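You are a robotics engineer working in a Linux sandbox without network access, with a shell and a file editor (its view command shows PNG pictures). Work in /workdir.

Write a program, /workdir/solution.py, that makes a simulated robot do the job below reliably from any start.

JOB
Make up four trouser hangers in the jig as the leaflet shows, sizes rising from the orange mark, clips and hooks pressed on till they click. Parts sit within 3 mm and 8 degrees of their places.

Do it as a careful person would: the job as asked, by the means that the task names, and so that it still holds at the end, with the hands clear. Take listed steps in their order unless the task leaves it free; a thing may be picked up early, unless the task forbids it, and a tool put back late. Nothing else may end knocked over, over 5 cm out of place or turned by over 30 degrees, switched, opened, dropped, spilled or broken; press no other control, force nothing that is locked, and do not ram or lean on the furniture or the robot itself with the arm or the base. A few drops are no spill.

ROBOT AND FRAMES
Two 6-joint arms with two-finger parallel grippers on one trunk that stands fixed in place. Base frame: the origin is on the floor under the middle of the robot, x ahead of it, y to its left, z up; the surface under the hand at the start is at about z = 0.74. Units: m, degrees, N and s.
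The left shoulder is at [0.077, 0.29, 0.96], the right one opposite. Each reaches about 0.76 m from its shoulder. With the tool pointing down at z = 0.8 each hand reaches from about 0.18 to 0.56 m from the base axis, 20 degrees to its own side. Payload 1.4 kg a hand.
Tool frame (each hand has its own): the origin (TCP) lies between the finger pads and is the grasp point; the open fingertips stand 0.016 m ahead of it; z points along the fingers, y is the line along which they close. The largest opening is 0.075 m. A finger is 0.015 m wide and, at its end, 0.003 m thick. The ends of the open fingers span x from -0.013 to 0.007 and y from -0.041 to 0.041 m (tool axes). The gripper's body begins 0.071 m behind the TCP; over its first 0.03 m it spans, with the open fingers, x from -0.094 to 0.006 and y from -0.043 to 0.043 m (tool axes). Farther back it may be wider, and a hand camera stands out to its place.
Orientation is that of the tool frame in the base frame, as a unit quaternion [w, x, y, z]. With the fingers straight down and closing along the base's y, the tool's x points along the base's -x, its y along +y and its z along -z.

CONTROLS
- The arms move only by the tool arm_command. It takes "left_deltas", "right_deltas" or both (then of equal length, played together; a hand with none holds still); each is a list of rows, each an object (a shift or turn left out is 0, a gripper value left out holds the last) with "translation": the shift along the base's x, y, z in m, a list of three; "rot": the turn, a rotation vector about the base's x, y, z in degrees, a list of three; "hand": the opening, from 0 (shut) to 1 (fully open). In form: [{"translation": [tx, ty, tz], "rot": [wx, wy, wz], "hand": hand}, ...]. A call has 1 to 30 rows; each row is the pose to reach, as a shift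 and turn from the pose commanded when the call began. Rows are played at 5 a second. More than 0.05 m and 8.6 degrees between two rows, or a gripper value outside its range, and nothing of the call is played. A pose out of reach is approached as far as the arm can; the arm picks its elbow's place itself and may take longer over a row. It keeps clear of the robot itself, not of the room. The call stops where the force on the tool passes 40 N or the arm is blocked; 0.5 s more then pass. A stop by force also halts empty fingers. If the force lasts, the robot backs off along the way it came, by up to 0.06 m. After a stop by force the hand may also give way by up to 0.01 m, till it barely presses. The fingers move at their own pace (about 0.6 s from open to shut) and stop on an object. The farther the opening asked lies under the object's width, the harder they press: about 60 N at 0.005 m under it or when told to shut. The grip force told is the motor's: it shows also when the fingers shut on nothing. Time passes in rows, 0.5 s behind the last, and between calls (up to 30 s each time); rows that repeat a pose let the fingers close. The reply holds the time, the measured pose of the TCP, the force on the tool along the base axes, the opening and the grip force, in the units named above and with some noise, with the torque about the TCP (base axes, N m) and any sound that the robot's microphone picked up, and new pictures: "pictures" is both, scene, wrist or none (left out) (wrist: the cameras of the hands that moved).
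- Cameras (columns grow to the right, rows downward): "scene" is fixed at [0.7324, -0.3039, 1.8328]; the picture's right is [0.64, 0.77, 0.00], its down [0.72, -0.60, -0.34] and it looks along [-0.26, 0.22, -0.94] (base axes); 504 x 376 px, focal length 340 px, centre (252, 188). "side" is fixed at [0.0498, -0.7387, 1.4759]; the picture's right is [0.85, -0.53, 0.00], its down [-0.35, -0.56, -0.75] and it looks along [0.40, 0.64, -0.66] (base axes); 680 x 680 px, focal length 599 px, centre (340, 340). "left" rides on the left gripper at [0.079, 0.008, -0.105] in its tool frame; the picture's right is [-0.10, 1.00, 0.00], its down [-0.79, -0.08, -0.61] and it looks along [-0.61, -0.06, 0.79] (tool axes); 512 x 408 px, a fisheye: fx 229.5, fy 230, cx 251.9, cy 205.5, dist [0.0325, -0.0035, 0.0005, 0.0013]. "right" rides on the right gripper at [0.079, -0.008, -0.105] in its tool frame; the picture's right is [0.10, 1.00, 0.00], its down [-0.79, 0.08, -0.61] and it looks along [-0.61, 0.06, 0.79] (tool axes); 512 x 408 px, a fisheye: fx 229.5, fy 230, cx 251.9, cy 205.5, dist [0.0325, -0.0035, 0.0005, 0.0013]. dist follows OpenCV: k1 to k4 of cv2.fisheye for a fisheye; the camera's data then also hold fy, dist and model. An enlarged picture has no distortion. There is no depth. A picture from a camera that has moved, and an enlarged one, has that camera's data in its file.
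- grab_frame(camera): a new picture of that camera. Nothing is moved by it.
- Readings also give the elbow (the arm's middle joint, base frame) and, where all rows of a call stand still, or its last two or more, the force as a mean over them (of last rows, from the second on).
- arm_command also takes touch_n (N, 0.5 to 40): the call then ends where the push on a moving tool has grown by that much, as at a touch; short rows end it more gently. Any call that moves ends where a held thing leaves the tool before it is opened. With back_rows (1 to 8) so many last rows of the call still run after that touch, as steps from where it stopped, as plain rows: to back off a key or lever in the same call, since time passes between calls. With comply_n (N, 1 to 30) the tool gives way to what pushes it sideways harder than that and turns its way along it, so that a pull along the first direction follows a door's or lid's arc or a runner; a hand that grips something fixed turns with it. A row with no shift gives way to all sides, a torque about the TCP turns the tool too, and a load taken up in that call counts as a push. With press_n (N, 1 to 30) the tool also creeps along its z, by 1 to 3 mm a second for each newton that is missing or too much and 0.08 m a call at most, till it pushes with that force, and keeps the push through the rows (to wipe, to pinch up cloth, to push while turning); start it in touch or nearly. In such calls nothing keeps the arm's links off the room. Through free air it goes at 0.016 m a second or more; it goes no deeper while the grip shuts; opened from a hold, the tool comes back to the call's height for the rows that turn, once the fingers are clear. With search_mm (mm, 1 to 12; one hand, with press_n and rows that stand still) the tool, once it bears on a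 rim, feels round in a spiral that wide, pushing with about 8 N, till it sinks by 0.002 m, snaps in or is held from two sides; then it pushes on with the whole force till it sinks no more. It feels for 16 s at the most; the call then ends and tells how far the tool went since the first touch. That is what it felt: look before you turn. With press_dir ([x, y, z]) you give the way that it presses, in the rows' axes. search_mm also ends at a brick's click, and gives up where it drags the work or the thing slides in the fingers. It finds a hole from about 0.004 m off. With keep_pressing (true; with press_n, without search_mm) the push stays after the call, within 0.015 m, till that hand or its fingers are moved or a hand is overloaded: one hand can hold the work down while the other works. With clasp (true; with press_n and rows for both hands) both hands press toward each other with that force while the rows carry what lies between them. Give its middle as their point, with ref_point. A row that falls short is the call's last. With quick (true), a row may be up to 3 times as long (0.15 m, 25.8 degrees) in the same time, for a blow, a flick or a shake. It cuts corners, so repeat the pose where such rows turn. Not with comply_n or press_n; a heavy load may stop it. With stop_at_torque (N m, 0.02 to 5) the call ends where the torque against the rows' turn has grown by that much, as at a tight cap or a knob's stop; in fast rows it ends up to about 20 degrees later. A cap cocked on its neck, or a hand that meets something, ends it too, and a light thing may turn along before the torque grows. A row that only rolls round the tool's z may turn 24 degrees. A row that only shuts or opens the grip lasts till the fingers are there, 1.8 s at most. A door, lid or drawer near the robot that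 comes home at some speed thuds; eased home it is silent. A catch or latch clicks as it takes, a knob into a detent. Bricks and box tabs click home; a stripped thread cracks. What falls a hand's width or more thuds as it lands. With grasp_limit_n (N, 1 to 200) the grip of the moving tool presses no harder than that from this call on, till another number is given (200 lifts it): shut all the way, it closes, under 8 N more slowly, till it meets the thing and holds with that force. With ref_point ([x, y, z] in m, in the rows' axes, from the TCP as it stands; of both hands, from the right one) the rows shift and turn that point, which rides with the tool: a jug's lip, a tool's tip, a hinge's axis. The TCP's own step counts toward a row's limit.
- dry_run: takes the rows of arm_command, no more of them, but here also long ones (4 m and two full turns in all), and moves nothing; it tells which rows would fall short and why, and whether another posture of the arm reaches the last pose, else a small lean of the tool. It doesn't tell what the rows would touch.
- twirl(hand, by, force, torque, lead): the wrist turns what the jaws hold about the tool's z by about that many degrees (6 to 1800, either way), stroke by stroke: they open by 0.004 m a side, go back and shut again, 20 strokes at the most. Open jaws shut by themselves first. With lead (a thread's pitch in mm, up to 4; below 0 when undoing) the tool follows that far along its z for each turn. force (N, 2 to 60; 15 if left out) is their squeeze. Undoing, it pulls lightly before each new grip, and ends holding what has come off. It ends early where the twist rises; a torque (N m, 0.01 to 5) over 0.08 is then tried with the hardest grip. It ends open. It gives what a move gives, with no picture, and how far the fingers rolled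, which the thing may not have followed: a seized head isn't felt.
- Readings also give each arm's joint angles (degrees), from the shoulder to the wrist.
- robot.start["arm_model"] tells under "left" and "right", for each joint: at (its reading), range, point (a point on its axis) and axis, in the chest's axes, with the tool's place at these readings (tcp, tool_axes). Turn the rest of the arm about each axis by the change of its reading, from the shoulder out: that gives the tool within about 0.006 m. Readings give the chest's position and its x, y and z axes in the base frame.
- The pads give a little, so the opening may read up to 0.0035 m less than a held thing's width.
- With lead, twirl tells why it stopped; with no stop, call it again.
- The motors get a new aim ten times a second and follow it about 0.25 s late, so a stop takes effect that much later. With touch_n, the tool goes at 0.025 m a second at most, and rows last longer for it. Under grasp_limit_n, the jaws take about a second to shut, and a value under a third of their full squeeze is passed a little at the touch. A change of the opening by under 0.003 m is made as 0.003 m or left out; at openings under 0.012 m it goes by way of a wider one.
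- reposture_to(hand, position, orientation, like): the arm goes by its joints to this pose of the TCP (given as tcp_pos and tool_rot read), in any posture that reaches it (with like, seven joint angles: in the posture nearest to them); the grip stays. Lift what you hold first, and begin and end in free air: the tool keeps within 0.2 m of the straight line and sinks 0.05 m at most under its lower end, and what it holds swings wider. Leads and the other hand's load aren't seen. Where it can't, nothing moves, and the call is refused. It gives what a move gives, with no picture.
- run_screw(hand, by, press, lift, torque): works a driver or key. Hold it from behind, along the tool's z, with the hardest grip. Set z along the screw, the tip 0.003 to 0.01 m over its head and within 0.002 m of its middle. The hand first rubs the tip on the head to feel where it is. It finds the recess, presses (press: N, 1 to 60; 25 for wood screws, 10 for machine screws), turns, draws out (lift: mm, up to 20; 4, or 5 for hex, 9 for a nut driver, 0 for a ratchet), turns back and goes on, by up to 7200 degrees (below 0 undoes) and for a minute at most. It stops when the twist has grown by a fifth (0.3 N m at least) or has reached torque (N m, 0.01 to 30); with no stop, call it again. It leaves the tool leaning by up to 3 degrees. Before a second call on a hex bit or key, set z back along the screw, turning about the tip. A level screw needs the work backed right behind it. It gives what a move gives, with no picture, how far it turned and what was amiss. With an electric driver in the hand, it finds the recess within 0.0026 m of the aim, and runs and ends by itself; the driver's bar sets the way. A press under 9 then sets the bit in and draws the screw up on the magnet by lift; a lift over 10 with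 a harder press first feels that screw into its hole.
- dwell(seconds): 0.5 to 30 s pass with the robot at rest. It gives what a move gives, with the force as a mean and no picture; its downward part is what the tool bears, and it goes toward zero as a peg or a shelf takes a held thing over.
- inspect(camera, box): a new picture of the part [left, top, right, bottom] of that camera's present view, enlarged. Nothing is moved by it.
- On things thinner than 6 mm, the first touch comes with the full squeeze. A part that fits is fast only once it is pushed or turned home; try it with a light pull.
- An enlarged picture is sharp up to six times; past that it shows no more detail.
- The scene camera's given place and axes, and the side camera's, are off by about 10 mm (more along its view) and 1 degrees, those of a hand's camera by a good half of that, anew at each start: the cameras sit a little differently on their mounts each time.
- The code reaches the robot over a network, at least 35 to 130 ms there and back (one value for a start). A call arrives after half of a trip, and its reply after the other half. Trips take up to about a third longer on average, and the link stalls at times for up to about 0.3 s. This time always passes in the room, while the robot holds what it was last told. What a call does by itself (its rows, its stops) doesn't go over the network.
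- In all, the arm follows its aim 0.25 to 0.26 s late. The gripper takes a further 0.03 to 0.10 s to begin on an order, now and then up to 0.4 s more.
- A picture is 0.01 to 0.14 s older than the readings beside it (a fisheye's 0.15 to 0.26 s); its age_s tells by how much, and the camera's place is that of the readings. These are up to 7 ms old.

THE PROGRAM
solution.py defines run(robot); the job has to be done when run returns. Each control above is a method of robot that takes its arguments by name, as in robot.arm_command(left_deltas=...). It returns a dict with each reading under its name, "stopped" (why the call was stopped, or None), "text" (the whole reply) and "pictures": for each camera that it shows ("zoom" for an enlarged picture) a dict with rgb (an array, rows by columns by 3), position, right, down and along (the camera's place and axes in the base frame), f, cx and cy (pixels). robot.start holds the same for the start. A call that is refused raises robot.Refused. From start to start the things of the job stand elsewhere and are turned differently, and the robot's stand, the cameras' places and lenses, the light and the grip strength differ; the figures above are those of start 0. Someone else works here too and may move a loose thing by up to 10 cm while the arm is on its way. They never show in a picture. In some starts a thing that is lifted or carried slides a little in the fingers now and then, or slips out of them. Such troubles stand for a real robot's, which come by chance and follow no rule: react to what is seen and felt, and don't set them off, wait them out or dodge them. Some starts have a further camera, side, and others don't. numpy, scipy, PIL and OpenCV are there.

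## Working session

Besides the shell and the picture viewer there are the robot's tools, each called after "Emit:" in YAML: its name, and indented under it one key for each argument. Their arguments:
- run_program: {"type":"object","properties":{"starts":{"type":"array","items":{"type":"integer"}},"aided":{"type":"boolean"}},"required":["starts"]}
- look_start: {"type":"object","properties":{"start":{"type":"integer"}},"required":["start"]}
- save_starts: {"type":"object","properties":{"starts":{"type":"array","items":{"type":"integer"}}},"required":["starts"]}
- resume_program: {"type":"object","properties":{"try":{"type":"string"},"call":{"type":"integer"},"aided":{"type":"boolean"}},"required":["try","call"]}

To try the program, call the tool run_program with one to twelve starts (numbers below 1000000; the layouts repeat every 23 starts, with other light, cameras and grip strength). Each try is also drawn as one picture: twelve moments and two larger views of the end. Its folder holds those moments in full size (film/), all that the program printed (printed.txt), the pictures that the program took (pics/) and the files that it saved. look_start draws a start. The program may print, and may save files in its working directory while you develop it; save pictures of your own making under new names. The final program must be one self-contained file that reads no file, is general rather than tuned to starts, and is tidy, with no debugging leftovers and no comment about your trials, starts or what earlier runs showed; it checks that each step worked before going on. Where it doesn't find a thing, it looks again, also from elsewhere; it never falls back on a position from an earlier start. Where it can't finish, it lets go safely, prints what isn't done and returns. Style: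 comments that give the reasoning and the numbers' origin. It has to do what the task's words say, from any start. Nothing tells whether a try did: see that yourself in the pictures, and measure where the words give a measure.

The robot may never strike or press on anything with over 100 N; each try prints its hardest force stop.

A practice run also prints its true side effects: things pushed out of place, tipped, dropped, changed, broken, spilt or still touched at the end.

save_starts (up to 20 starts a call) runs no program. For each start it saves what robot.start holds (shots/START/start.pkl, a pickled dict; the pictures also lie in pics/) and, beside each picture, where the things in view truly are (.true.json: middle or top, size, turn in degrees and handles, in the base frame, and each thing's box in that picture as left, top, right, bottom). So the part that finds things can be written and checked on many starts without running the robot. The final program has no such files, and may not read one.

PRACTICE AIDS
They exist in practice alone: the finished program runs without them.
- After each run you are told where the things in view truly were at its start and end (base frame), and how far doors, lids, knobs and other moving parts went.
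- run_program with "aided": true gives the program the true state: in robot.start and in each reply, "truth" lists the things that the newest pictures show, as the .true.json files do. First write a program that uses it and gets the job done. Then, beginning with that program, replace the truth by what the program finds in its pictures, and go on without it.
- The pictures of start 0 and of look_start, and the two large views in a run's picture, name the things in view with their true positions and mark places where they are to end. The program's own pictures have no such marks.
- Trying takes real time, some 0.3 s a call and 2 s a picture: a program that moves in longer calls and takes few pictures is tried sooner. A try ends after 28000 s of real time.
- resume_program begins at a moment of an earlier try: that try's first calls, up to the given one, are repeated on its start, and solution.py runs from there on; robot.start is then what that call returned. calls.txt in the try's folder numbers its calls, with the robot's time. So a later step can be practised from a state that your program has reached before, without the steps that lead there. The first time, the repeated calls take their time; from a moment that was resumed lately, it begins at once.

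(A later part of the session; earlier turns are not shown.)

```bash
cd /workdir && cat src/cell.py
```

```text
# ---------------------------------------------------------------- moving about and looking
class Cell:
    """The two arms, the fixture and the parts as far as they are known."""

    def __init__(self, robot):
        self.link = Link(robot)
        self.arms = [Arm(self.link, side) for side in ('left', 'right')]
        self.parts, self.jig, self.dice = [], None, np.random.default_rng(0)

    def other(self, arm):
        return self.arms[arm is self.arms[0]]

    def space(self, but=None):
        return Space(self.jig, [p for p in self.parts if all(p is not arm.load for arm in self.arms)], but)

    def screens(self, arm, but=None):
        """What may hide things from an arm's camera, besides its own hand."""
        other = self.other(arm)
        return [Thing(JIG, self.jig), *other.hand_things(other.tool()), *(p for p in self.parts if p is not but)]

    def outline(self, arm, q):
        """Points on an arm's hand and its load in the posture q."""
        T = arm.true_pose(q)
        points = hand_points(T, arm.get('finger_gap'))[::4]
        return np.vstack([points, apply(T @ inv(arm.held.grip), arm.load.kind.coarse[::3])]) if arm.load else points

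    def ways(self, arm, start, goal):
        """Paths to try: the tool goes straight, then in ever higher arches, then by random detours."""
        share = np.linspace(0, 1, int(np.abs(goal - start).max() / (5 * DEG)) + 8)[:, None]
        plain = start + share * (goal - start)
        a, b = fk(arm.side, start)[:3, 3], fk(arm.side, goal)[:3, 3]
        for height in (0, 0.025, 0.05, 0.09, 0.15):
            path = plain.copy()
            for q, aim in zip(path, a + share * (b - a) + height * np.minimum(1, 6 * share * (1 - share)) * UP):
                for _ in range(3):
                    at = fk(arm.side, q)[:3, 3]
                    J = jacobian(arm.side, q, at)[:, :3]
                    change = np.linalg.solve(J.T @ J + 0.004 * np.eye(3), J.T @ (aim - at))
                    q[:3] = np.clip(q[:3] + change, LOW[:3], HIGH[:3])
            yield path
        for size in np.linspace(5, 50, 200) * DEG:
            detour = np.sin(share * math.pi * [1, 2]) @ (self.dice.normal(size=(2, 6)) * [[size], [size / 3]])
            yield np.clip(plain + detour, LOW, HIGH)

    def travel(self, arm, goal, opening=None, ask=True):
        """Take an arm to the posture `goal` on a path that touches nothing. With `ask` the other arm may make way."""
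        other, space, start = self.other(arm), self.space(), arm.reading()[0]
        balls, hand = link_centres(other.side, other.reading()[0]), cKDTree(self.outline(other, other.reading()[0]))

        def room(q):
            points, own = self.outline(arm, q), link_centres(arm.side, q)
            from_things = min(space.gaps(points).min(), space.gaps(own[8:], 0.08).min() - 0.04)
            from_other = min(distances(hand, points, 0.06).min(), cdist(balls, points).min() - 0.05,
                             cdist(own, hand.data).min() - 0.05, cdist(balls, own).min() - 0.09)
            return np.array([from_things, from_other, berth(arm.side, q, arm.get('finger_gap'))])

        ends = [(np.minimum(room(q), 1) - 0.002, fk(arm.side, q)[:3, 3]) for q in (start, goal)]

        def clear(q):
            # 18 mm from things, 40 mm from the other arm and 15 mm from the berth, but less near an end that is closer.
            at = fk(arm.side, q)[:3, 3]
            needs = [[0.018, 0.04, 0.015]] + [gap + 0.15 * norm(at - end) for gap, end in ends]
            return (room(q) > np.min(needs, 0)).all()

        may_ask = ask and not other.load
        ways = [] if may_ask and ends[1][0][1] < 0.05 else self.ways(arm, start, goal)
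        for path in itertools.islice(ways, 5 if may_ask else None):
            if all(clear(q) for q in itertools.chain(path[3::4], path, (path[1:] + path[:-1]) / 2)):
                arm.follow(path[1:], opening=opening)
                if np.abs(arm.reading()[0] - goal).max() > 5 * DEG:
                    raise Trouble(f'the {arm.side} arm fell short')
                return
        if not may_ask:
            say('nopath', arm.side, start / DEG, goal / DEG, [gap * 1000 for gap, _ in ends])  #D
            raise Trouble('there is no free path')
        self.stand_by(other, 20 if abs(other.reading()[0][0] - parked(other.side, 20)[0]) > 4 * DEG else 70)
        self.travel(arm, goal, opening, ask=False)

    def stand_by(self, arm, heading=20):
        goal = parked(arm.side, heading)
        if np.abs(arm.reading()[0] - goal).max() > 4 * DEG:
            self.travel(arm, goal, ask=False)

    def viewpoints(self, arm, target, near, far):
        """Reachable tool poses with the target in the hand camera's view, above the fingers, and the rays' slants."""
        angles = self.dice.uniform([-180, -55, -40], [180, 20, 40], (1500, 3))
        tools = np.tile(np.eye(4), (len(angles), 1, 1))
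        tools[:, :3, :3] = Rotation.from_euler('ZYX', angles, degrees=True).as_matrix() @ DOWN
        rays = tools[:, :3, :3] @ ry(-14 * DEG) @ Z
        eyes = target - rays * self.dice.uniform(near, far, (len(rays), 1))
        tools[:, :3, 3] = eyes - tools[:, :3, :3] @ arm.mount()[:3, 3]
        good = (arm.ease(tools) > 6) & (tools[:, 2, 3] > BOARD_TOP + 0.06) & (tools[:, 0, 3] > 0.2)
        return tools[good], np.arccos(-rays[good, 2])

    def measure_mount(self, arm):
        """Where the hand camera sits, from the fingers that it sees at three openings."""
        cov = arm.errors_cov[:6, :6]
        for opening in (0.07, 0.008, 0.03):
            arm.grip(opening, rows=3)
            tips = [(0, s * (opening / 2 + 0.008), 0.016) for s in (-1, 1)]
            view = arm.look(apply(arm.tool(), [*tips, (0, 0, -0.03)]), 0.012)
            view.T, view.cov, view.screens = arm.mount(), cov + spread(0.3, 0.05), []
            fingers = Shape([np.array(p) + [0, s * opening * 500, 0] for s in (-1, 1) for p in finger_pieces(s)[:2]])
            quality = Fit(view).observe(view, Thing(fingers, np.eye(4)), most=500)
            arm.errors[:6], cov = pose_error(view.T, arm.nominal_mount), view.cov
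            say('mount', arm.side, round(quality, 2), arm.errors[:6] * U)  #D
        arm.errors_cov[:6, :6] = cov

    def sight_jig(self, arm, first=False, surprise=40):
        """Learn the arm's errors from its present view of the jig, unless it is too great a surprise (chi squared)."""
        fixture, H = Thing(JIG, self.jig), arm.slope(arm.camera, arm.errors)
        doubt = H @ arm.errors_cov @ H.T + spread(1.2, 0.3)
        view = arm.look(apply(self.jig, JIG_CORNERS), 0.05 if first else 0.015, 2 * doubt)
        view.screens += self.screens(arm)[1:]
        if first:
            # Centimetres may be missing as yet: the orange strip gives a better beginning.
            view.T = self.jig @ inv(spot_jig(view)[0]) @ view.T
            fixture.cov = spread((6, 6, 10), (3, 3, 2))
            Fit(fixture).observe(view, fixture, need=0.2, most=500)
            view.T, view.cov, fixture.T = self.jig @ inv(fixture.T) @ view.T, spread(4, 1), self.jig
        quality = Fit(view).observe(view, fixture, most=600)
        off = pose_error(view.T, arm.camera())
        say('jig', arm.side, round(quality, 2), off * U, round(off @ np.linalg.solve(doubt + view.cov, off))); shot(view, [fixture], 'jig')  #D
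        if quality < 0.38 or off @ np.linalg.solve(doubt + view.cov, off) > surprise:
            return None
        arm.learn(arm.camera, view.T, view.cov + spread(0.45, 0.1))
        return view

    def calibrate(self, arm):
        """Look at the jig from postures that tell most about the arm's errors."""
        def worth(T):
            q = arm.posture(T)
            H = arm.slope(lambda errors: arm.true_pose(q, errors) @ arm.mount(errors), arm.errors)
            return np.linalg.slogdet(H @ arm.errors_cov @ H.T + spread(0.5, 0.12))[1]

        floors, space = [], self.space()
        for _ in range(12):
            tools, slants = self.viewpoints(arm, self.jig[:3, 3], 0.25 if floors else 0.33, 0.38)
            tools = tools[slants < 47 * DEG] if floors else tools[np.argsort(slants)[:20]]
            tools = (T for T in tools if T[2, 3] > BOARD_TOP + 0.11 and roomy(space, arm, T))
            tools = list(itertools.islice(tools, 15))
            self.travel(arm, arm.posture(max(tools, key=worth) if floors else tools[0]))
            view = self.sight_jig(arm, first=not floors)
            floors += [self.floor_colour(view)] if view else []
            if len(floors) == 6:
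                balance = self.floor / np.median(floors, 0)
                arm.balance = balance / balance[1]
                return self.stand_by(arm)
        raise Trouble('a hand camera does not find the jig')

    def anchor(self, arm):
        """The scene camera's places are off by a centimetre or more: move the map to where this arm finds it."""
        off = np.r_[arm.errors[16:18], 0]
        self.jig, self.scene = shifted(self.jig, -off), shifted(self.scene, -off)
        for part in self.parts:
            part.T = shifted(part.T, -off)
        arm.errors[16:18] = 0

    def get_ready(self):
        for arm in self.arms:
            self.measure_mount(arm)
        self.survey()
        self.calibrate(self.arms[0])
        self.anchor(self.arms[0])
        self.calibrate(self.arms[1])
        self.take_stock()

    def floor_colour(self, view):
        grid = np.linspace(-0.07, 0.07, 9)
        colours = view.sample(view.rgb, view.project(apply(self.jig, box(grid, grid, (0.004,))))) + 1
        return np.median(colours / colours[:, 1:2], 0)

    def scene_pictures(self):
        """The scene camera's whole view and enlarged tiles of the table, each about 0.36 m wide."""
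        whole = self.link.call('grab_frame', camera='scene')['pictures']['scene']
        view = View(whole, camera_pose(whole))
        centre = (spot_jig(view)[0] if self.jig is None else self.jig)[:3, 3]
        pixels = view.project(centre + box(np.arange(-0.27, 0.24, 0.01), np.arange(-0.51, 0.52, 0.01), (0,)))
        pixels = pixels[view.inside(pixels, 0)]
        size = (0.36 * view.f / norm(view.T[:3, 3] - centre) * np.array([1, 0.75])).astype(int)
        first = pixels.min(0).astype(int)
        corners = np.minimum(first + np.unique(((pixels - first) // size).astype(int), axis=0) * size, view.size - size)
        tiles = np.c_[corners, corners + size].tolist()
        return [whole] + [self.link.call('inspect', camera='scene', box=tile)['pictures']['zoom'] for tile in tiles]

    def survey(self):
        """Find the fixture and the parts with the scene camera, the arms being out of the way."""
        for arm in self.arms:
            arm.follow([parked(arm.side, 70)])
        pictures = self.scene_pictures()

        def top_view(jig, half, pixel):
            return from_above([View(p, self.scene) for p in pictures], jig @ pose(None, (-0.02, 0, 0)), half, pixel)

        self.scene = camera_pose(pictures[0])
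        rough = spot_jig(View(pictures[0], self.scene))[0]
        ray = 0.015 * np.r_[rough[:3, 3] - self.scene[:3, 3], 0, 0, 0]
        fixture = Thing(JIG, rough, spread((3, 4, 1), 1.3) + np.outer(ray, ray))
        top = top_view(rough, (0.22, 0.47), 0.001)
        for cov in (fixture.cov, spread(1, 0.2)):
            fixture.cov = cov
            quality = Fit(fixture).observe(top, fixture, need=0.2, most=700)
            say('fixture', round(quality, 2), pose_error(fixture.T, rough) * U)  #D
        # The fixture is level: whatever tilt it shows is the camera's.
        self.jig = levelled(pose(fixture.T[:3, :3], rough[:3, 3]), BOARD_TOP)
        self.scene = self.jig @ inv(fixture.T) @ self.scene
        top = top_view(self.jig, (0.26, 0.52), 0.0008)
        top.balance = table_balance(top, self.jig)
        self.floor = self.floor_colour(top) * top.balance
        found = find_parts(top, self.jig, KINDS, top.covered)
        self.parts = [p for kind in KINDS for p in [p for p in found if p.kind is kind][:kind.count]]
        say('survey', ' '.join(p.kind.name[:2] + '%d' % (100 * p.score) for p in self.parts)); shot(top, self.parts + [Thing(JIG, self.jig)], 'survey')  #D

    def look_down(self, target, radius):
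        """A hand camera's picture of a round patch, from as straight above as an arm gets, and that arm."""
        space, options = self.space(), []
        for arm in self.arms:
            near = max(0.19, 2.2 * radius)
            tools, slants = self.viewpoints(arm, target, near, near + 0.1)
            costs = (4 * slants ** 2 + 0.25 * np.abs(arm.posture(tools) - arm.reading()[0]).max(1)
                     + 4 * norm(tools[:, :3, 3] - target, axis=1))
            for k in np.argsort(costs):
                if roomy(space, arm, tools[k]) and in_sight((tools[k] @ arm.mount())[:3, 3], target):
                    options.append((costs[k], arm, tools[k]))
                    break
        if not options:
            raise Trouble('no hand camera gets a view of a place')
        _, arm, T = min(options, key=lambda o: o[0])
        other = self.other(arm)
        sight, q = np.linspace(target, apply(T, arm.mount()[:3, 3]), 8), other.reading()[0]
        if cdist(sight, np.vstack([self.outline(other, q), link_centres(other.side, q)])).min() < radius + 0.03:
            self.stand_by(other)
        self.travel(arm, arm.posture(T), 0.06)
        return arm.look(target + np.array(lathe([(radius, 0)], 8)), 0.005), arm

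    def finds_in(self, view, centre, radius, kinds, most):
        """Loose parts that a hand camera's picture may show round a point."""
        top = from_above([view], pose(None, (*centre[:2], BOARD_TOP)), (radius + 0.01,) * 2, 0.0008)
        coarse = top.ground[::4, ::4]
        # The jig's walls are left out, as they are dark and as wide as a clip.
        top.balance, top.screens = view.balance, [*view.screens, Thing(WALLS, self.jig)]
        hidden = top.hidden(coarse.reshape(-1, 3)).reshape(coarse.shape[:2]).astype(np.uint8)
        allowed = top.covered & (cv2.resize(cv2.dilate(hidden, None), top.covered.shape[::-1]) == 0)
        return find_parts(top, self.jig, kinds, allowed & ~off_table(self.jig, top.ground), most)

    def is_known(self, part, but=None):
        return any(p.kind is part.kind and p is not but and norm(p.centre() - part.centre()) < 0.012
                   and overlap(part, p) > 0.5 for p in self.parts)

    def examine(self, part):
        """Look at a loose part from close by and settle how it lies. Tells whether it is there."""
        kind, centre = part.kind, part.centre()
        radius = norm(kind.coarse - kind.centre, axis=1).max() + 0.025
        view, arm = self.look_down(centre, radius)
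        if kind is BARS and norm(centre - self.jig[:3, 3]) < 0.12:
            # What counts here is its place in the jig, which the same picture shows.
            view.cov = spread(2, 0.4)
            Fit(view).observe(view, Thing(JIG, self.jig), most=600)
        finds = self.finds_in(view, centre, radius, [kind], 4)
        tries = [Part(kind, part.T)] + [p for p in finds if norm(p.centre() - centre) < 0.03]
        if kind is CLIPS:
            # From above, the two ends of a standing clip cannot be told apart.
            tries += [Part(kind, p.flipped()) for p in tries if abs(p.T[2, 2]) < 0.8]
        if kind is HOOKS:
            tries += [Part(kind, p.T @ pose(rz(math.pi))) for p in tries if p.T[2, 2] > 0.9]
        if kind in MARKERS:
            tries = [Part(kind, p.T if p.T[:3, 2] @ part.T[:3, 2] > 0 else p.flipped()) for p in tries]
        view.screens += self.screens(arm, part)
        poses = [p.T for p in tries]

        def tried(T, wider=1):
            each = Part(kind, T)
            each.doubt(wider * np.array([2, 2, 1.5]), wider * np.array((2, 2, 1) if kind is BARS else 4))
            walled_in = WALLS.holds(apply(inv(self.jig) @ each.match(view).T, kind.coarse)).mean() > 0.3
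            each.score *= not (walled_in or self.is_known(each, part))
            return each

        tries = [tried(T) for T in poses]
        winner = max(tries, key=lambda p: p.score + 0.03 * (p is tries[0]))
        if kind is BARS and winner.score < 0.75:
            raised = [tried(tried(T, 2).T) for T in propped(winner.T, view.T[:3, 3])]
            say('NOTE propped', round(100 * winner.score), round(100 * max(p.score for p in raised)))  #D
            winner = max(winner, *raised, key=lambda p: p.score + 0.03 * (p is winner))
        if winner.score < 0.45:
            # It may lean on something, with one end up to 2 cm higher than the other.
            tilts = self.dice.normal(size=(8, 3)) * [1, 1, 0.3] * min(0.007 / (radius - 0.025), 0.3)
            poses = [shifted(turned(T, rot(tilt), apply(T, kind.centre)), 0.005 * UP) for T in poses for tilt in tilts]
            leaning = [tried(tried(T, 2).T) for T in poses]
            say('NOTE leaning', round(100 * winner.score), round(100 * max(p.score for p in leaning)))  #D
            winner = max(winner, *leaning, key=lambda p: p.score + 0.07 * (p is winner))
        # A part does not hover: if it seems to, by a little, the camera is lower than was thought.
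        points = apply(winner.T, kind.coarse)
        hover = (points[:, 2] - ground(self.jig, points)).min()
        winner.T = shifted(winner.T, -hover * (0 < hover < 0.005) * UP)
        say('examine', kind.name, np.round([100 * p.score for p in tries]), (winner.centre() - centre) * 1000, 'at', apply(inv(self.jig), winner.centre()) * 1000, winner.T[2, :3], round(hover * 1000, 1)); shot(view, [winner], 'exam')  #D
        part.adopt(winner, view)
        part.hidden = view.hidden(points[::5] + 0.003 * UP).mean()
        return part.score > 0.38

    def lacking(self):
        return [kind for kind in KINDS if sum(p.kind is kind for p in self.parts) < kind.count]

    def admit(self, part, least):
        """Take a find into the map, if it stands a close look. The more of it is hidden, the better it must fit."""
        if part.kind in self.lacking() and not self.is_known(part):
            say('candidate', part.kind.name, round(part.score, 2))  #D
            with contextlib.suppress(Trouble):
                if self.examine(part) and part.score > least + 0.3 * part.hidden:
                    self.parts.append(part)

    def search(self, near=None):
        """Go over the table with the hand cameras until no part is missing, beginning at a point or along the edges."""
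        spots, faint = apply(self.jig, box((-0.17, 0.15, -0.02), np.linspace(-0.4, 0.425, 6), (0,))), []
        if near is not None:
            spots = sorted([np.r_[near[:2], BOARD_TOP], *spots], key=lambda spot: norm(spot - near))
        for spot in spots:
            if not self.lacking():
                return
            radius = 0.17 if BARS in self.lacking() else 0.135
            with contextlib.suppress(Trouble):
                for part in self.finds_in(self.look_down(spot, radius)[0], spot, radius, self.lacking(), 10):
                    if part.score > 0.33:
                        self.admit(part, 0.5)
                    if not self.is_known(part):
                        faint.append(part)
        # What fits less well gets its turn only when nothing better has shown up anywhere.
        for part in sorted(faint, key=lambda p: (p.kind not in self.lacking(), -p.score))[:12]:
            self.admit(part, 0.38)

    def take_stock(self):
        """Have a close look at what the scene camera left in doubt, and search for what it did not show."""
        # From afar the edge of the board can pass for a bar.
        for part in [p for p in self.parts if p.score < (0.6 if p.kind is BARS else 0.5)]:
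            if not self.examine(part):
                self.parts.remove(part)
        self.search()


def propped(T, eye):
    """Poses of a bar that look much like T from `eye`: upright or not, each end on the jig's floor or higher."""
    ends, heights = apply(T, [(0, -0.12, 0.009), (0, 0.12, 0.009)]), BOARD_TOP + np.array([0.013, 0.037, 0.061])
    for (a, b), *zs, roll in itertools.product((ends, ends[::-1]), heights[::2], heights, range(0, 360, 90)):
        c, d = (end + (z - end[2]) * (eye - end) / (eye - end)[2] for end, z in zip((a, b), zs))
        turn = rot(np.cross(unit(b - a), unit(d - c))) @ rot(unit(b - a) * roll * DEG)
        # It does not stay on its neck.
        if turn[2] @ T[:3, 2] > -0.5:
            yield shifted(turned(T, turn, a), c - a)


def roomy(space, arm, T):
    return (space.gaps(hand_points(T, 0.06)[::4], 0.04).min() > 0.03 and space.arm_room(arm, T) > 0.02
            and berth(arm.side, arm.posture(T), 0.06) > 0.03)


def parked(side, heading):
    """A posture with the hand drawn in above the table, swung outward by `heading` degrees."""
    return np.array([heading if side == 'left' else -heading, 15, 85, 75, 0, 0]) * DEG
```

```bash
cd /workdir && cat src/job.py; nproc; free -g | head -2; diff -r src src_run035 && echo same
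```

```text
# ---------------------------------------------------------------- handling the parts
class Lost(Trouble):
    """A part is not where it was thought to be."""

    def __init__(self, part, how):
        super().__init__(f'a {part.kind.name} {how}')
        self.part = part


def refit(view, part):
    """Fit a part within its doubt or, if clearly better, within three times as much. Tells whether it is seen."""
    near, far = (Part(part.kind, part.T, part.cov * wider).match(view) for wider in (1, 9))
    winner = far if far.score > max(near.score + 0.05, 0.42) else near
    if part.kind is CLIPS:
        # An earlier look may have taken its jaws for its tabs.
        other = Part(CLIPS, winner.flipped())
        other.doubt(3, 4)
        winner = other if other.match(view).score > max(winner.score + 0.1, 0.47) else winner
    say('fit', part.kind.name, np.round([100 * near.score, 100 * far.score]), (winner.centre() - part.centre()) * 1000, pose_error(winner.T, part.T)[3:] / DEG, tag=1); shot(view, [winner], None)  #D
    part.score = winner.score
    if part.score > 0.3:
        part.adopt(winner, view)
    return part.score > 0.3


def pointing_at(point, yaws, leans):
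    return np.concatenate([pose(rz(yaw * DEG) @ DOWN, point) @ leans for yaw in yaws])


class Handler(Cell):
    def __init__(self, robot):
        super().__init__(robot)
        self.failed = []

    def way_out(self, arm, T, opening, length=0.045):
        """The shift by which an open hand at T gets clear with the most room; it also comes in that way."""
        space, back, options = self.space(), -T[:3, 2], [(1, 0.02 * UP)]
        level = unit(back * [1, 1, 0] + 0.3 * T[:3, 0] * [1, 1, 0])
        ways = UP + back, UP, back, back - T[:3, 0], 0.2 * UP + level, 0.2 * UP - level
        for cost, way in enumerate(map(unit, ways)):
            end = shifted(T, length * way)
            if arm.ease(end) > 0 and berth(arm.side, arm.posture(end)) > -0.002:
                room = min(space.room(shifted(T, share * length * way), opening) for share in (0.15, 0.3, 0.5, 0.75, 1))
                free = space.gaps(hand_points(end, opening)).min()
                options.append((0.0001 * cost - min(room, 0.002) - 0.1 * min(free, 0.015), length * way))
        return min(options, key=lambda o: o[0])[1]

    def watch(self, arm, part):
        """Refit a part to a new picture of a hand camera, taking the camera's place as right."""
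        view = arm.look(apply(part.T, part.shape.corners), 0.012)
        view.screens += self.screens(arm, part)
        return refit(view, part)

    def carried(self, arm):
        arm.load.T = arm.tool() @ inv(arm.held.grip)
        return arm.load

    def check_grip(self, arm, mm=2.0, degrees=4.0):
        """Is the part still in the fingers, and how does it sit?"""
        part = self.carried(arm)
        part.doubt((mm, 0.5, mm), degrees, arm.tool()[:3, :3], apply(arm.tool(), PINCH))
        if arm.get('finger_gap') < 0.0008:
            arm.load = None
            raise Lost(part, 'has left the fingers')
        if not self.watch(arm, part) or part.score < 0.38:
            self.find_in_fingers(arm, part)
        if part.score < 0.3:
            self.set_down_unseen(arm)
            raise Lost(part, 'could not be made out in the fingers')
        arm.held.grip = inv(part.T) @ arm.tool()

    def find_in_fingers(self, arm, part):
        """Try every way that a part can have swung about the pinch, rolled between the pads or slid down."""
        pinch, axes = apply(arm.tool(), PINCH), arm.tool()[:3, :3]
        about = [axes[:, 1]] + [part.T[:3, :3] @ arm.held.hold.axis] * arm.held.hold.round
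        poses = [turned(part.T, rot(axis * angle * DEG), pinch) for axis in about for angle in range(-120, 121, 12)]
        poses += [shifted(part.T, -down * (UP - axes[2, 1] * axes[:, 1])) for down in (0.005, 0.01, 0.015)]
        view = arm.look(np.vstack([apply(T, part.kind.coarse[::9]) for T in poses]), 0.005)
        view.screens += self.screens(arm, part)
        tries = [Part(part.kind, T) for T in poses]
        for each in tries:
            each.doubt((2.5, 0.7, 2.5), 7, axes, pinch)
            each.match(view)

        def worth(each):
            # Among so many tries some fit other edges by chance, most easily where little of the part would show.
            swing = norm(pose_error(each.T, part.T)[3:]) / DEG
            return each.score - 0.002 * swing - 0.3 * view.hidden(apply(each.T, part.kind.coarse[::3])).mean()

        winner = max(tries, key=worth)
        say('NOTE swung', round(100 * winner.score), round(100 * worth(winner)), pose_error(winner.T, part.T) * U); shot(view, [winner], 'swung')  #D
        if winner.score > 0.38 and worth(winner) > part.score + 0.04:
            part.adopt(winner, view)

    def set_down_unseen(self, arm):
        """Let go of a part, however it hangs, low over the freest spot of the board."""
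        space, options = self.space(), []
        for spot, cost in zip(*free_spots(space, [arm], 0.1)):
            tools = pointing_at(spot + 0.03 * UP, range(-90, 91, 30), LEANS[6:14])
            costs = cost + awkwardness(arm, tools) + norm(tools - arm.tool(), axis=(1, 2))
            options += zip(costs, tools)
        for _, T in sorted(options, key=lambda o: o[0]):
            if space.room(T, 0.04) > 0.004 and space.arm_room(arm, T) > 0.005:
                break
        else:
            raise Trouble('there is no free spot to lay a part on')
        self.travel(arm, arm.joints_for(shifted(T, 0.08 * UP)))
        with contextlib.suppress(Trouble):
            arm.line(T, touch_n=8)
        self.let_go(arm, arm.get('finger_gap') + 0.02)

    def close_on(self, part, grasp, T):
        arm = grasp.arm
        if arm.reach(T):
            arm.settle(T, 0.0011, 2)
        if norm(pose_error(arm.tool(), T)[:3]) > 0.004:
            raise Trouble('the hand did not get to its grasp')
        # A hard squeeze would roll a curved wire over.
        gap = arm.close(13 if grasp.hold.width < 0.005 and grasp.hold.round else 50)
        say('closed', gap, grasp.hold.width, pose_error(arm.tool(), T) * U, arm.get('wrist_force'))  #D
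        # The pads give by up to 3.5 mm.
        if not max(grasp.hold.width - 0.0045, 0.0008) < gap < grasp.hold.width + 0.003:
            raise Trouble('the fingers did not close on the part as planned')
        arm.load, arm.held = part, grasp

    def pick(self, part, grasp):
        arm, planned = grasp.arm, part.T
        self.failed.append(grasp)
        self.travel(arm, arm.joints_for(shifted(grasp.T, self.way_out(arm, grasp.T, grasp.opening))), grasp.opening)
        part.doubt((1.5, 1.5, 0.8), 0.7 if part.kind is BARS else 1.5)
        # Behind the robot's plate, or white on white at a grazing angle, the view from above has to do.
        unseen = in_sight(arm.camera()[:3, 3], part.centre()) and not self.watch(arm, part)
        if unseen and (part.score < 0.15 or part.troubles < 2):
            if self.examine(part):
                raise Trouble(f'a {part.kind.name} is hard to see')
            raise Lost(part, 'is not where it was')
        if part.T[:3, 2] @ planned[:3, 2] < 0.95:
            self.failed.pop()
            raise Trouble(f'a {part.kind.name} lies otherwise than was thought')
        moved, stands = part.T @ inv(planned), abs(planned[2, :3] @ grasp.hold.axis) > 0.9
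        yaw = 0 if grasp.hold.round and stands else math.atan2(moved[1, 0], moved[0, 0])
        change = pose_error(pose(rz(yaw) @ grasp.T[:3, :3], apply(moved, grasp.T[:3, 3])), grasp.T)
        # At the end of its reach the hand follows the part only as far as it can.
        share = next((share for share in (1, 0.7, 0.35) if arm.ease(nudged(grasp.T, share * change)) > -1), 0)
        self.close_on(part, grasp, nudged(grasp.T, share * change))
        hidden = not in_sight(arm.camera()[:3, 3], part.centre())
        arm.line(shifted(arm.tool(), (0.022 if hidden else 0.035) * UP))
        if hidden:
            # Out from under the plate; forward, as a fall from higher up could bounce over the table's edge.
            self.travel(arm, arm.joints_for(shifted(arm.tool(), 0.06 * X + 0.05 * UP)))
        self.check_grip(arm, 2, 1.5 if part.kind is BARS else 4)
        self.failed.pop()

    def hand_over(self, giver, step):
        grasp, taker, part = step.grasp, step.grasp.arm, giver.load
        self.failed.append(grasp)
        self.travel(giver, giver.joints_for(step.place @ giver.held.grip))
        self.travel(taker, taker.joints_for(self.carried(giver).T @ backed(grasp.grip, 0.035)), grasp.opening)
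        part.doubt(2.5, 2)
        if not self.watch(taker, part) or part.score < 0.36:
            raise Trouble('the part is not seen in the other hand')
        self.close_on(part, grasp, part.T @ grasp.grip)
        giver.load = None
        giver.grip(giver.held.hold.width + 0.012)
        giver.line(backed(giver.tool(), 0.04))
        self.check_grip(taker)
        self.failed.pop()

    def let_go(self, arm, opening):
        self.carried(arm)
        arm.load = None
        arm.grip(opening)
        with contextlib.suppress(Trouble):
            arm.line(shifted(arm.tool(), self.way_out(arm, arm.tool(), opening)))

    def lay_down(self, arm, step):
        part = arm.load
        self.travel(arm, arm.joints_for(shifted(step.grasp.T, 0.035 * UP)))
        arm.reach(step.grasp.T)
        self.let_go(arm, step.grasp.opening)
        part.T = come_to_rest(part.kind, part.T, self.jig)

    def recover(self, trouble):
        """After a step has gone wrong: free the empty hands, see what the others hold, and find what is lost."""
        lost = [trouble.part] if isinstance(trouble, Lost) else []
        for arm in self.arms:
            if arm.load:
                try:
                    self.check_grip(arm)
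                except Lost as loss:
                    lost.append(loss.part)
        for arm in self.arms:
            if not arm.load:
                self.back_off(arm)
        for part in lost:
            self.parts.remove(part)
            self.search(part.centre())

    def back_off(self, arm):
        """Take an empty hand out from among things."""
        other = self.other(arm)
        opening = arm.get('finger_gap') + 0.01 * (arm.get('grip_force') > 5)
        arm.grip(opening)
        if other.load and norm(arm.tool()[:3, 3] - other.tool()[:3, 3]) < 0.15:
            arm.line(backed(arm.tool(), 0.035 if arm.ease(backed(arm.tool(), 0.035)) > 0 else 0))
        elif self.space().gaps(hand_points(arm.tool(), opening)).min() < 0.008:
            arm.line(shifted(arm.tool(), self.way_out(arm, arm.tool(), opening)))

2
               total        used        free      shared  buff/cache   available
Mem:               3           0           3           0           0           3
same
```

```bash
cd /workdir && cat src/arm.py; ls runs | tail -25; ls runs/*035*179* | head -8; cat dev/o.sh
```

```text
# ---------------------------------------------------------------- cameras and arms
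def camera_pose(picture):
    u, _, v = np.linalg.svd(np.array([picture['right'], picture['down'], picture['along']]).T)
    return pose(u @ v, picture['position'])


class Trouble(Exception):
    """A step did not work out."""


class DeadEnd(Exception):
    """The job cannot be finished."""


class Link:
    """The robot, with its newest readings."""

    def __init__(self, robot):
        self.robot, self.read, self.lenses = robot, dict(robot.start), robot.start['pictures']
        self.clicks = 0

    def call(self, name, **arguments):
        try:
            reply = getattr(self.robot, name)(**arguments)
        except self.robot.Refused as refusal:
            raise Trouble(f'the robot refused a call ({refusal})') from None
        self.read.update(reply)
        # A part snaps as it goes home, and pops if it comes off again.
        heard = ' '.join(line for line in reply['text'].split('\n') if line.startswith('heard'))
        self.clicks += heard.count('snap') + heard.count('click') - heard.count('pop')
        return reply

    def enlarge(self, camera, T, points, margin):
        """A picture of the points and a margin round them, from the camera thought to be at T."""
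        lens = self.lenses[camera]
        c = apply(inv(T), np.atleast_2d(points))
        far = norm(c, axis=1)[:, None]
        sideways = np.cross(c, [0, 1, 0]) / far
        c = np.vstack([c + s * margin * d for s in (-1, 1) for d in (sideways, np.cross(c, sideways) / far)])
        if 'dist' in lens:
            r = np.hypot(c[:, 0], c[:, 1]) + 1e-9
            angle = np.minimum(np.arctan2(r, c[:, 2]), 62 * DEG)
            flat = c[:, :2] * (angle * (1 + lens['dist'][0] * angle ** 2) / r)[:, None]
            # An enlarged picture is rectified, so the corners of a wide one would take up most of it.
            flat = np.clip(flat, [-0.62, -0.8], [0.62, 0.7])
        else:
            flat = c[:, :2] / c[:, 2:]
        pixels = flat * lens['f'] + [lens['cx'], lens['cy']]
        size = np.array(lens['rgb'].shape[1::-1])
        low = np.clip(np.floor(pixels.min(0)), 0, size - 30)
        high = np.clip(np.ceil(pixels.max(0)), low + 30, size)
        return self.call('inspect', camera=camera, box=[int(v) for v in (*low, *high)])['pictures']['zoom']


class Arm:
    STIFFNESS = np.array([330, 435, 370, 14, 14, 14])
    # Unknowns: camera shift and turn on its mount, joint zeros, sag of four joints, shift of the base.
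    DOUBT = np.r_[[0.005] * 3, [0.4 * DEG] * 3, np.array([1.5, 1, 1, 2.5, 2.5, 3]) * DEG,
                  np.array([0.06, 0.15, 0.3, 0.3]) * DEG, 0.02, 0.02, 0.004, 0.7 * DEG, 0.7 * DEG]

    def __init__(self, link, side):
        self.link, self.side = link, side
        self.errors, self.errors_cov = np.zeros(len(self.DOUBT)), np.diag(self.DOUBT ** 2)
        self.nominal_mount = inv(self.reading()[1]) @ camera_pose(link.lenses[side])
        self.load = self.held = self.balance = None

    def get(self, name):
        return self.link.read[f'{self.side}_{name}']

    def reading(self):
        """Joint angles and tool pose as read. The position is told more finely than the angles."""
        q = joints_of(self.side, self.get('joint angles'))
        return q, pose(fk(self.side, q)[:3, :3], self.get('tcp_pos'))

    def bent(self, q, errors):
        """How far the joints truly are from their readings: a zero error, and sag under the links' weight."""
        points, axes, T = chain(self.side, q)
        centres = np.array([*(points[1:4] + points[2:5]) / 2, apply(T, [-0.044, 0, -0.11])])
        weights = -9.81 * np.array([1.5, 1.0, 0.5, 1.1])
        levers = np.array([weights[j:] @ (centres[j:] - points[j + 1]) for j in range(4)])
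        torques = axes[1:5, 0] * levers[:, 1] - axes[1:5, 1] * levers[:, 0]
        return errors[6:12] + np.r_[0, errors[12:16] * torques, 0]

    def footing(self, errors):
        return pose(rot([*errors[19:], 0]), BASE[self.side] + errors[16:19]) @ pose(None, -BASE[self.side])

    def true_pose(self, q, errors=None):
        errors = self.errors if errors is None else errors
        return self.footing(errors) @ fk(self.side, q + self.bent(q, errors))

    def tool(self, errors=None):
        q, T = self.reading()
        true = self.true_pose(q, errors)
        true[:3, 3] += T[:3, 3] - fk(self.side, q)[:3, 3]
        return true

    def mount(self, errors=None):
        return nudged(self.nominal_mount, (self.errors if errors is None else errors)[:6])

    def camera(self, errors=None):
        return self.tool(errors) @ self.mount(errors)

    def posture(self, T):
        """Roughly the readings at which the tool is at T, for one pose or many."""
        return ik(self.side, inv(self.footing(self.errors)) @ T) - self.errors[6:12]

    def ease(self, *poses):
        return np.minimum.reduce([leeway(self.posture(T)) for T in poses])

    def joints_for(self, T):
        """The readings at which the tool truly is at T."""
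        q = self.posture(T)
        if leeway(q) < -3:
            raise Trouble('a pose is out of reach')
        return np.clip(q + self.errors[6:12] - self.bent(q, self.errors), LOW, HIGH)

    def slope(self, predict, errors):
        here = predict(errors)
        return np.array([pose_error(predict(errors + d), here) for d in 1e-4 * np.eye(len(errors))]).T / 1e-4

    def learn(self, predict, seen, cov):
        """Kalman update of the arm's errors from one measured pose."""
        errors = self.errors
        for _ in range(2):
            H = self.slope(predict, errors)
            gain = self.errors_cov @ H.T @ np.linalg.inv(H @ self.errors_cov @ H.T + cov)
            errors = self.errors + gain @ (pose_error(seen, predict(errors)) + H @ (errors - self.errors))
        self.errors, self.errors_cov = errors, self.errors_cov - gain @ H @ self.errors_cov

    def hand_things(self, T):
        half = self.get('finger_gap') / 2
        return [Thing(shape, T @ pose(None, (0, y, 0))) for shape, y in zip([*FINGERS, PALM], (-half, half, 0))]

    def look(self, points, margin, cov=None):
        """A picture is a quarter of a second old, so it only counts if the hand is at rest."""
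        for _ in range(3):
            T = self.camera()
            time.sleep(0.3)
            picture = self.link.enlarge(self.side, T, points, margin)
            if norm(pose_error(self.camera(), T) * np.repeat([1, 0.2], 3)) < 0.0007:
                break
            say('NOTE moving', pose_error(self.camera(), T) * U)  #D
        view = View(picture, T, spread(1.0, 0.25) if cov is None else cov)
        view.screens, view.balance = [*self.hand_things(self.tool()), Thing(PLATE, np.eye(4))], self.balance
        return view

    def send(self, poses, origin, opening=None, **options):
        """Play poses (as read) as rows, which count from `origin`. Tells what kept the arm back, if anything."""
        hand = {} if opening is None else {'hand': float(np.clip(opening / 0.075, 0, 1))}
        rows = [{'translation': d[:3].tolist(), 'rot': (d[3:] / DEG).tolist(), **hand}
                for d in (pose_error(T, origin) for T in poses)]
        reply = self.link.call('arm_command', **{self.side + '_deltas': rows}, **options)
        return reply['stopped'] or ('a pose is out of reach' if 'out of reach' in reply['text'] else None)

    def follow(self, waypoints, pace=1.0, **options):
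        """Go through joint readings, in rows of at most 36 mm and 7 degrees times `pace`, easing in and out."""
        q, origin = self.reading()
        fine = [origin]
        for goal in waypoints:
            n = int(np.abs(goal - q).max() / DEG) + 1
            fine += [fk(self.side, q + (goal - q) * (k + 1) / n) for k in range(n)]
            q = goal
        moves = np.array([pose_error(b, a) for a, b in zip(fine, fine[1:])])
        cost = np.maximum(norm(moves[:, :3], axis=1) / 0.036, norm(moves[:, 3:], axis=1) / (7 * DEG))
        total = np.r_[0, np.cumsum(cost + 1e-9)]
        n = int(total[-1] / pace) + (3 if total[-1] > 0.15 else 1)
        sizes = np.minimum(1, np.minimum(np.arange(n) + 1, np.arange(n)[::-1] + 0.6) / 2)
        poses = []
        for at in np.cumsum(sizes) / sizes.sum() * total[-1]:
            k = min(np.searchsorted(total, at) - 1, len(moves) - 1)
            poses.append(nudged(fine[k], moves[k] * (at - total[k]) / (total[k + 1] - total[k])))
        poses += poses[-1:] * (1 + (n > 8))
        for k in range(0, len(poses), 30):
            stopped = self.send(poses[k:k + 30], origin, **options)
            origin = poses[k:k + 30][-1]
            if stopped:
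                raise Trouble(f'the {self.side} arm was stopped ({stopped})')

    def line(self, T, pace=0.35, **options):
        """Take the tool straight to the true pose T."""
        here = self.tool()
        d = pose_error(T, here)
        n = int(max(norm(d[:3]) / 0.008, norm(d[3:]) / (3 * DEG))) + 1
        waypoints = [self.joints_for(nudged(here, d * (k + 1) / n)) for k in range(n)]
        self.follow(waypoints, pace, **options)

    def reach(self, T):
        """Like `line`, but slowly and no farther than to a touch. Tells whether the way was free."""
        try:
            self.line(T, touch_n=15)
        except Trouble:
            return False
        return True

    def settle(self, T, within, tries=3):
        """Friction leaves the tool a millimetre or two off: send the rest until the readings agree."""
        goal = fk(self.side, self.joints_for(T))
        for _ in range(tries):
            now = self.reading()[1]
            d = pose_error(goal, now)
            # Friction alone shows as up to 12 N; beyond that the tool bears on something.
            if norm(d[:3]) < within and norm(d[3:]) < DEG or norm(self.get('wrist_force')) > 12:
                break
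            if self.send([nudged(now, d * np.repeat([0.9, 0.9 if norm(d[3:]) > 0.6 * DEG else 0], 3))], now):
                break

    def grip(self, opening, force=None, rows=1):
        now = self.reading()[1]
        self.send([now] * rows, now, opening, **({} if force is None else {'grasp_limit_n': force}))
        return self.get('finger_gap')

    def close(self, force):
        """Under 8 N the jaws close slowly, so they do not flick a light part away; then they squeeze."""
        self.grip(0, 6)
        return self.grip(0, force, rows=2)

    def feel(self):
        """Let the robot feel round for a hole under the held part. Its own search gets over the joints' friction."""
        now = self.reading()[1]
        self.send([now] * 3, now, press_n=3, search_mm=4, press_dir=[0, 0, -1])

    def give(self, q, point=(0, 0, 0)):
        """How far each joint's spring gives for each newton with which a point of the tool's frame pushes down."""
        return jacobian(self.side, q, apply(fk(self.side, q), point)).T @ -UP / self.STIFFNESS

    def press(self, point):
        """Push straight down with a point of the tool's frame, ever harder, until something clicks.

        The wrist is so soft that a lower aim alone would swing the fingers sideways. So each joint is sent just as
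        far ahead as its spring will give under the force. Play in the joints takes up a third of that again.
        Tells whether the point stayed put: play and give come to 7 mm a step at most, so more means that it slid off.
        """
        q, origin = self.reading()
        clicks, aims, force, step = self.link.clicks, [origin], 0, 0
        # The stiffest fit takes about 25 N, and at 40 N the robot stops by itself.
        while self.link.clicks == clicks and len(aims) < 16 and force < 32 and step < 0.01:
            aim, before = fk(self.side, q + 4 * len(aims) * self.give(q, point)), apply(self.reading()[1], point)
            if self.send([aim] * 2, aims[-1]):
                break
            aims.append(aim)
            force, step = self.get('wrist_force')[2], norm(apply(self.reading()[1], point) - before)
            say('press', 4 * len(aims) - 4, (apply(self.reading()[1], point) - apply(origin, point)) * 1000, self.get('wrist_force'))  #D
        # After a stop the robot has taken the aim back itself.
        if not self.link.read['stopped']:
            self.send(aims[:0:-1] or aims, aims[-1])
        return step < 0.01
031_start122
031_start123
031_start130
032_start116
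033_start116
034_start138
034_start139
034_start142
034_start144
034_start147
034_start148
034_start149
034_start150
034_start151
034_start152
034_start154
034_start158
035_start163
035_start164
035_start166
035_start168
035_start169
035_start176
035_start178
035_start179
calls.txt
d0062.pkl
d0071.pkl
d0086.pkl
d0095.pkl
d0106.pkl
d0117.pkl
d0130.pkl
#!/bin/bash
# usage: o.sh run_start from_call [to_call]
r=${1%_*}; s=${1#*_}; f=$(ls -d /workdir/runs/$(printf %03d $r)_*start$s)/out.txt
grep -v "! .'stops so far" $f | awk -v a=${2:-0} -v b=${3:-99999} '{n=substr($1,2)+0} n>=a&&n<=b' | sed -E 's/Traceback.*File "solution.py", line ([0-9]+), in ([a-z_]+)(.*)File "solution.py", line/TB \2:\1 ../; s/[~^]{3,}//g; s/hand out of reach approached as far as the arm can: //; s/<advance<fill_seats//; s/the arm would //' | cut -c1-${W:-260}
```

```bash
cd /workdir && for f in runs/03[45]_*/out.txt; do grep -H -E " jig (left|right) " $f | awk '{c=$NF; if (c>14) print}' ; done | sed -E 's#runs/0##; s#_start#_#; s#/out.txt##' | cut -c1-120 | head -60; echo; cat runs/03[45]_*/out.txt | grep -c -E " jig (left|right) "; grep -H "jig again" runs/03*/out.txt | cut -c1-140
```

```text
34_138:c83 p22 jig left 0.73 [2.2 -0.9 6.4 -0.8 -1.2 -0] 30
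34_139:c1420 p276 jig right 0.51 [1.5 0.5 3.3 0.7 -0.5 -0.3] 15
34_154:c29 p2 jig left 0.06 [328 -277.9 0 -0 0 -6.8] 400
34_154:c31 p3 jig left 0.08 [330.4 -247.8 0 -0 -0 -6.8] 367
34_154:c33 p4 jig left 0.07 [336.7 -273.7 0 -0 0 -3.8] 416
35_179:c899 p166 jig right 0.63 [-5.3 -0.4 0.2 -0.1 -0.2 0.1] 15
35_179:c900 p167 jig right 0.63 [-5.3 -0.4 0.2 -0.1 -0.2 0.1] 15

620
runs/031_start109/out.txt:c364 p86 NOTE jig again 0.57 [5.4 -2.9 1.4 -0.2 -0.1 0.2]
runs/031_start109/out.txt:c467 p108 NOTE jig again 0.61 [-6.5 2.3 -0.9 -0.2 -0.1 -0.2]
runs/031_start114/out.txt:c548 p121 NOTE jig again 0.51 [-4.5 1.2 0.4 -0.1 -0.2 -0.5]
runs/034_start152/out.txt:c625 p130 NOTE jig again 0.29 [-0.4 0.3 -0.3 0.1 -0 0.1]
runs/035_start179/out.txt:c901 p168 NOTE jig again 0.53 [4.7 1 -0 0.1 0.2 -0]
runs/035_start179/out.txt:c907 p172 NOTE jig again 0.27 [10.8 27.7 -2 0.2 -0.3 2.3]
runs/035_start179/out.txt:c999 p195 NOTE jig again 0.24 [7.7 18.1 0.5 0.1 -0.5 0.4]
```

```bash
cd /workdir && grep -E " jig (left|right) " runs/034_start150/out.txt | cut -c1-100 | tail -32 | awk 'NR%2==0'; echo; grep -E " jig (left|right|again) " runs/031_start109/out.txt | cut -c1-100 | sed -n '24,44p'; echo; grep -E " jig (left|right|again) " runs/031_start114/out.txt | cut -c1-100 | tail -14
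```

```text
c33 p3 jig left 0.66 [5.2 -3.2 -4.9 0.5 0.5 -0.4] 4
c38 p5 jig left 0.7 [0.2 -0.8 -0.1 -0.1 -0.5 0] 2
c42 p7 jig left 0.72 [0.5 -0.6 -0.1 0.1 0 -0.2] 1
c48 p9 jig right 0.56 [2 4.6 -1.8 -0.5 -0 0] 4
c52 p11 jig right 0.49 [0.4 1.1 1.4 0.2 0 -0.3] 3
c56 p13 jig right 0.53 [-1.9 1.5 0.6 0.2 -0.2 0.2] 4
c101 p27 jig left 0.69 [0.4 0.1 0.6 -0 0.1 0.1] 0
c147 p39 jig left 0.68 [1.5 0.9 1.1 -0.1 0.1 -0] 3
c227 p56 jig left 0.78 [-0.1 -0.4 0 -0.2 -0 -0.2] 1
c317 p74 jig left 0.77 [0.5 -0.4 0 -0.1 -0.1 -0.1] 1
c416 p93 jig left 0.78 [-0.6 -0.7 -0.1 0.1 0.1 -0.2] 1
c552 p111 jig left 0.79 [1.3 -1.6 0 0.1 0.2 0] 3
c636 p119 jig left 0.8 [-0.7 0.3 -0.9 0.3 0.2 -0] 2
c815 p148 jig left 0.78 [0.8 -1.4 -0.6 0.1 -0.1 -0.2] 2

c368 p88 jig left 0.85 [-0.5 -0.3 -2.1 0.1 -0 0.1] 2
c417 p97 jig left 0.76 [1.1 -3.4 1.6 0.2 -0.3 0.2] 10
c465 p106 jig right 0.74 [6.7 -3.3 0.6 0.1 -0.1 0.2] 32
c466 p107 jig right 0.74 [6.7 -3.2 0.7 0.1 -0 0.2] 33
c467 p108 NOTE jig again 0.61 [-6.5 2.3 -0.9 -0.2 -0.1 -0.2]
c471 p110 jig right 0.73 [0.8 -1.7 0.5 0.1 0.1 -0] 2
c527 p121 jig right 0.7 [0.1 -0.4 1 0.1 -0 -0] 1
c560 p128 jig left 0.7 [-1.9 -0.8 0.1 -0 0 0] 2
c592 p135 jig right 0.55 [-0.2 -0.1 1 -0 0.2 0.2] 1
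c619 p142 jig right 0.52 [0.2 -0.6 0.6 -0.1 -0.1 -0.1] 1
c643 p149 jig right 0.53 [-0.1 -0.5 0 0 -0.2 -0] 0
c678 p158 jig left 0.7 [-1.8 1.8 -0.1 -0 -0 0] 3
c732 p167 jig right 0.58 [-0.7 -2.1 -1.2 0.2 0.1 -0.1] 4
c773 p175 jig right 0.62 [-1 -0.5 -0.4 0.1 -0 -0.1] 1
c813 p183 jig right 0.69 [-1.6 -0.7 -0.3 0.1 -0.2 0.1] 2

c455 p101 jig right 0.78 [0.5 -0.2 0.1 0.1 0.1 0.1] 0
c501 p110 jig left 0.68 [1.5 1.1 -0.4 0 0.1 -0] 2
c546 p119 jig left 0.69 [5.2 -2.8 0.1 -0 0 0.4] 22
c547 p120 jig left 0.69 [5.2 -2.8 0 -0 0 0.4] 22
c548 p121 NOTE jig again 0.51 [-4.5 1.2 0.4 -0.1 -0.2 -0.5]
c552 p123 jig left 0.7 [1.3 0.3 -0.7 0.1 0 0.2] 2
c589 p130 jig right 0.55 [-0.4 0.2 -0.6 -0.2 -0.1 -0.1] 1
c617 p137 jig right 0.6 [0.4 -0.1 0.8 -0 0.1 0.1] 1
c654 p144 jig right 0.47 [0.5 -0.6 0.2 -0 0 -0] 0
c681 p151 jig left 0.55 [-0.7 -1.5 0.2 0 0 0] 2
c732 p162 jig left 0.54 [0.3 0.3 -0.4 -0 0.2 0] 0
c775 p170 jig right 0.62 [-0.1 -1.3 -0 0 -0 -0.1] 1
c821 p178 jig right 0.69 [-0.9 0.8 0 0.1 -0.1 0.2] 1
c875 p188 jig left 0.62 [-0 0.8 -0.4 0.2 0 0.1] 1
```

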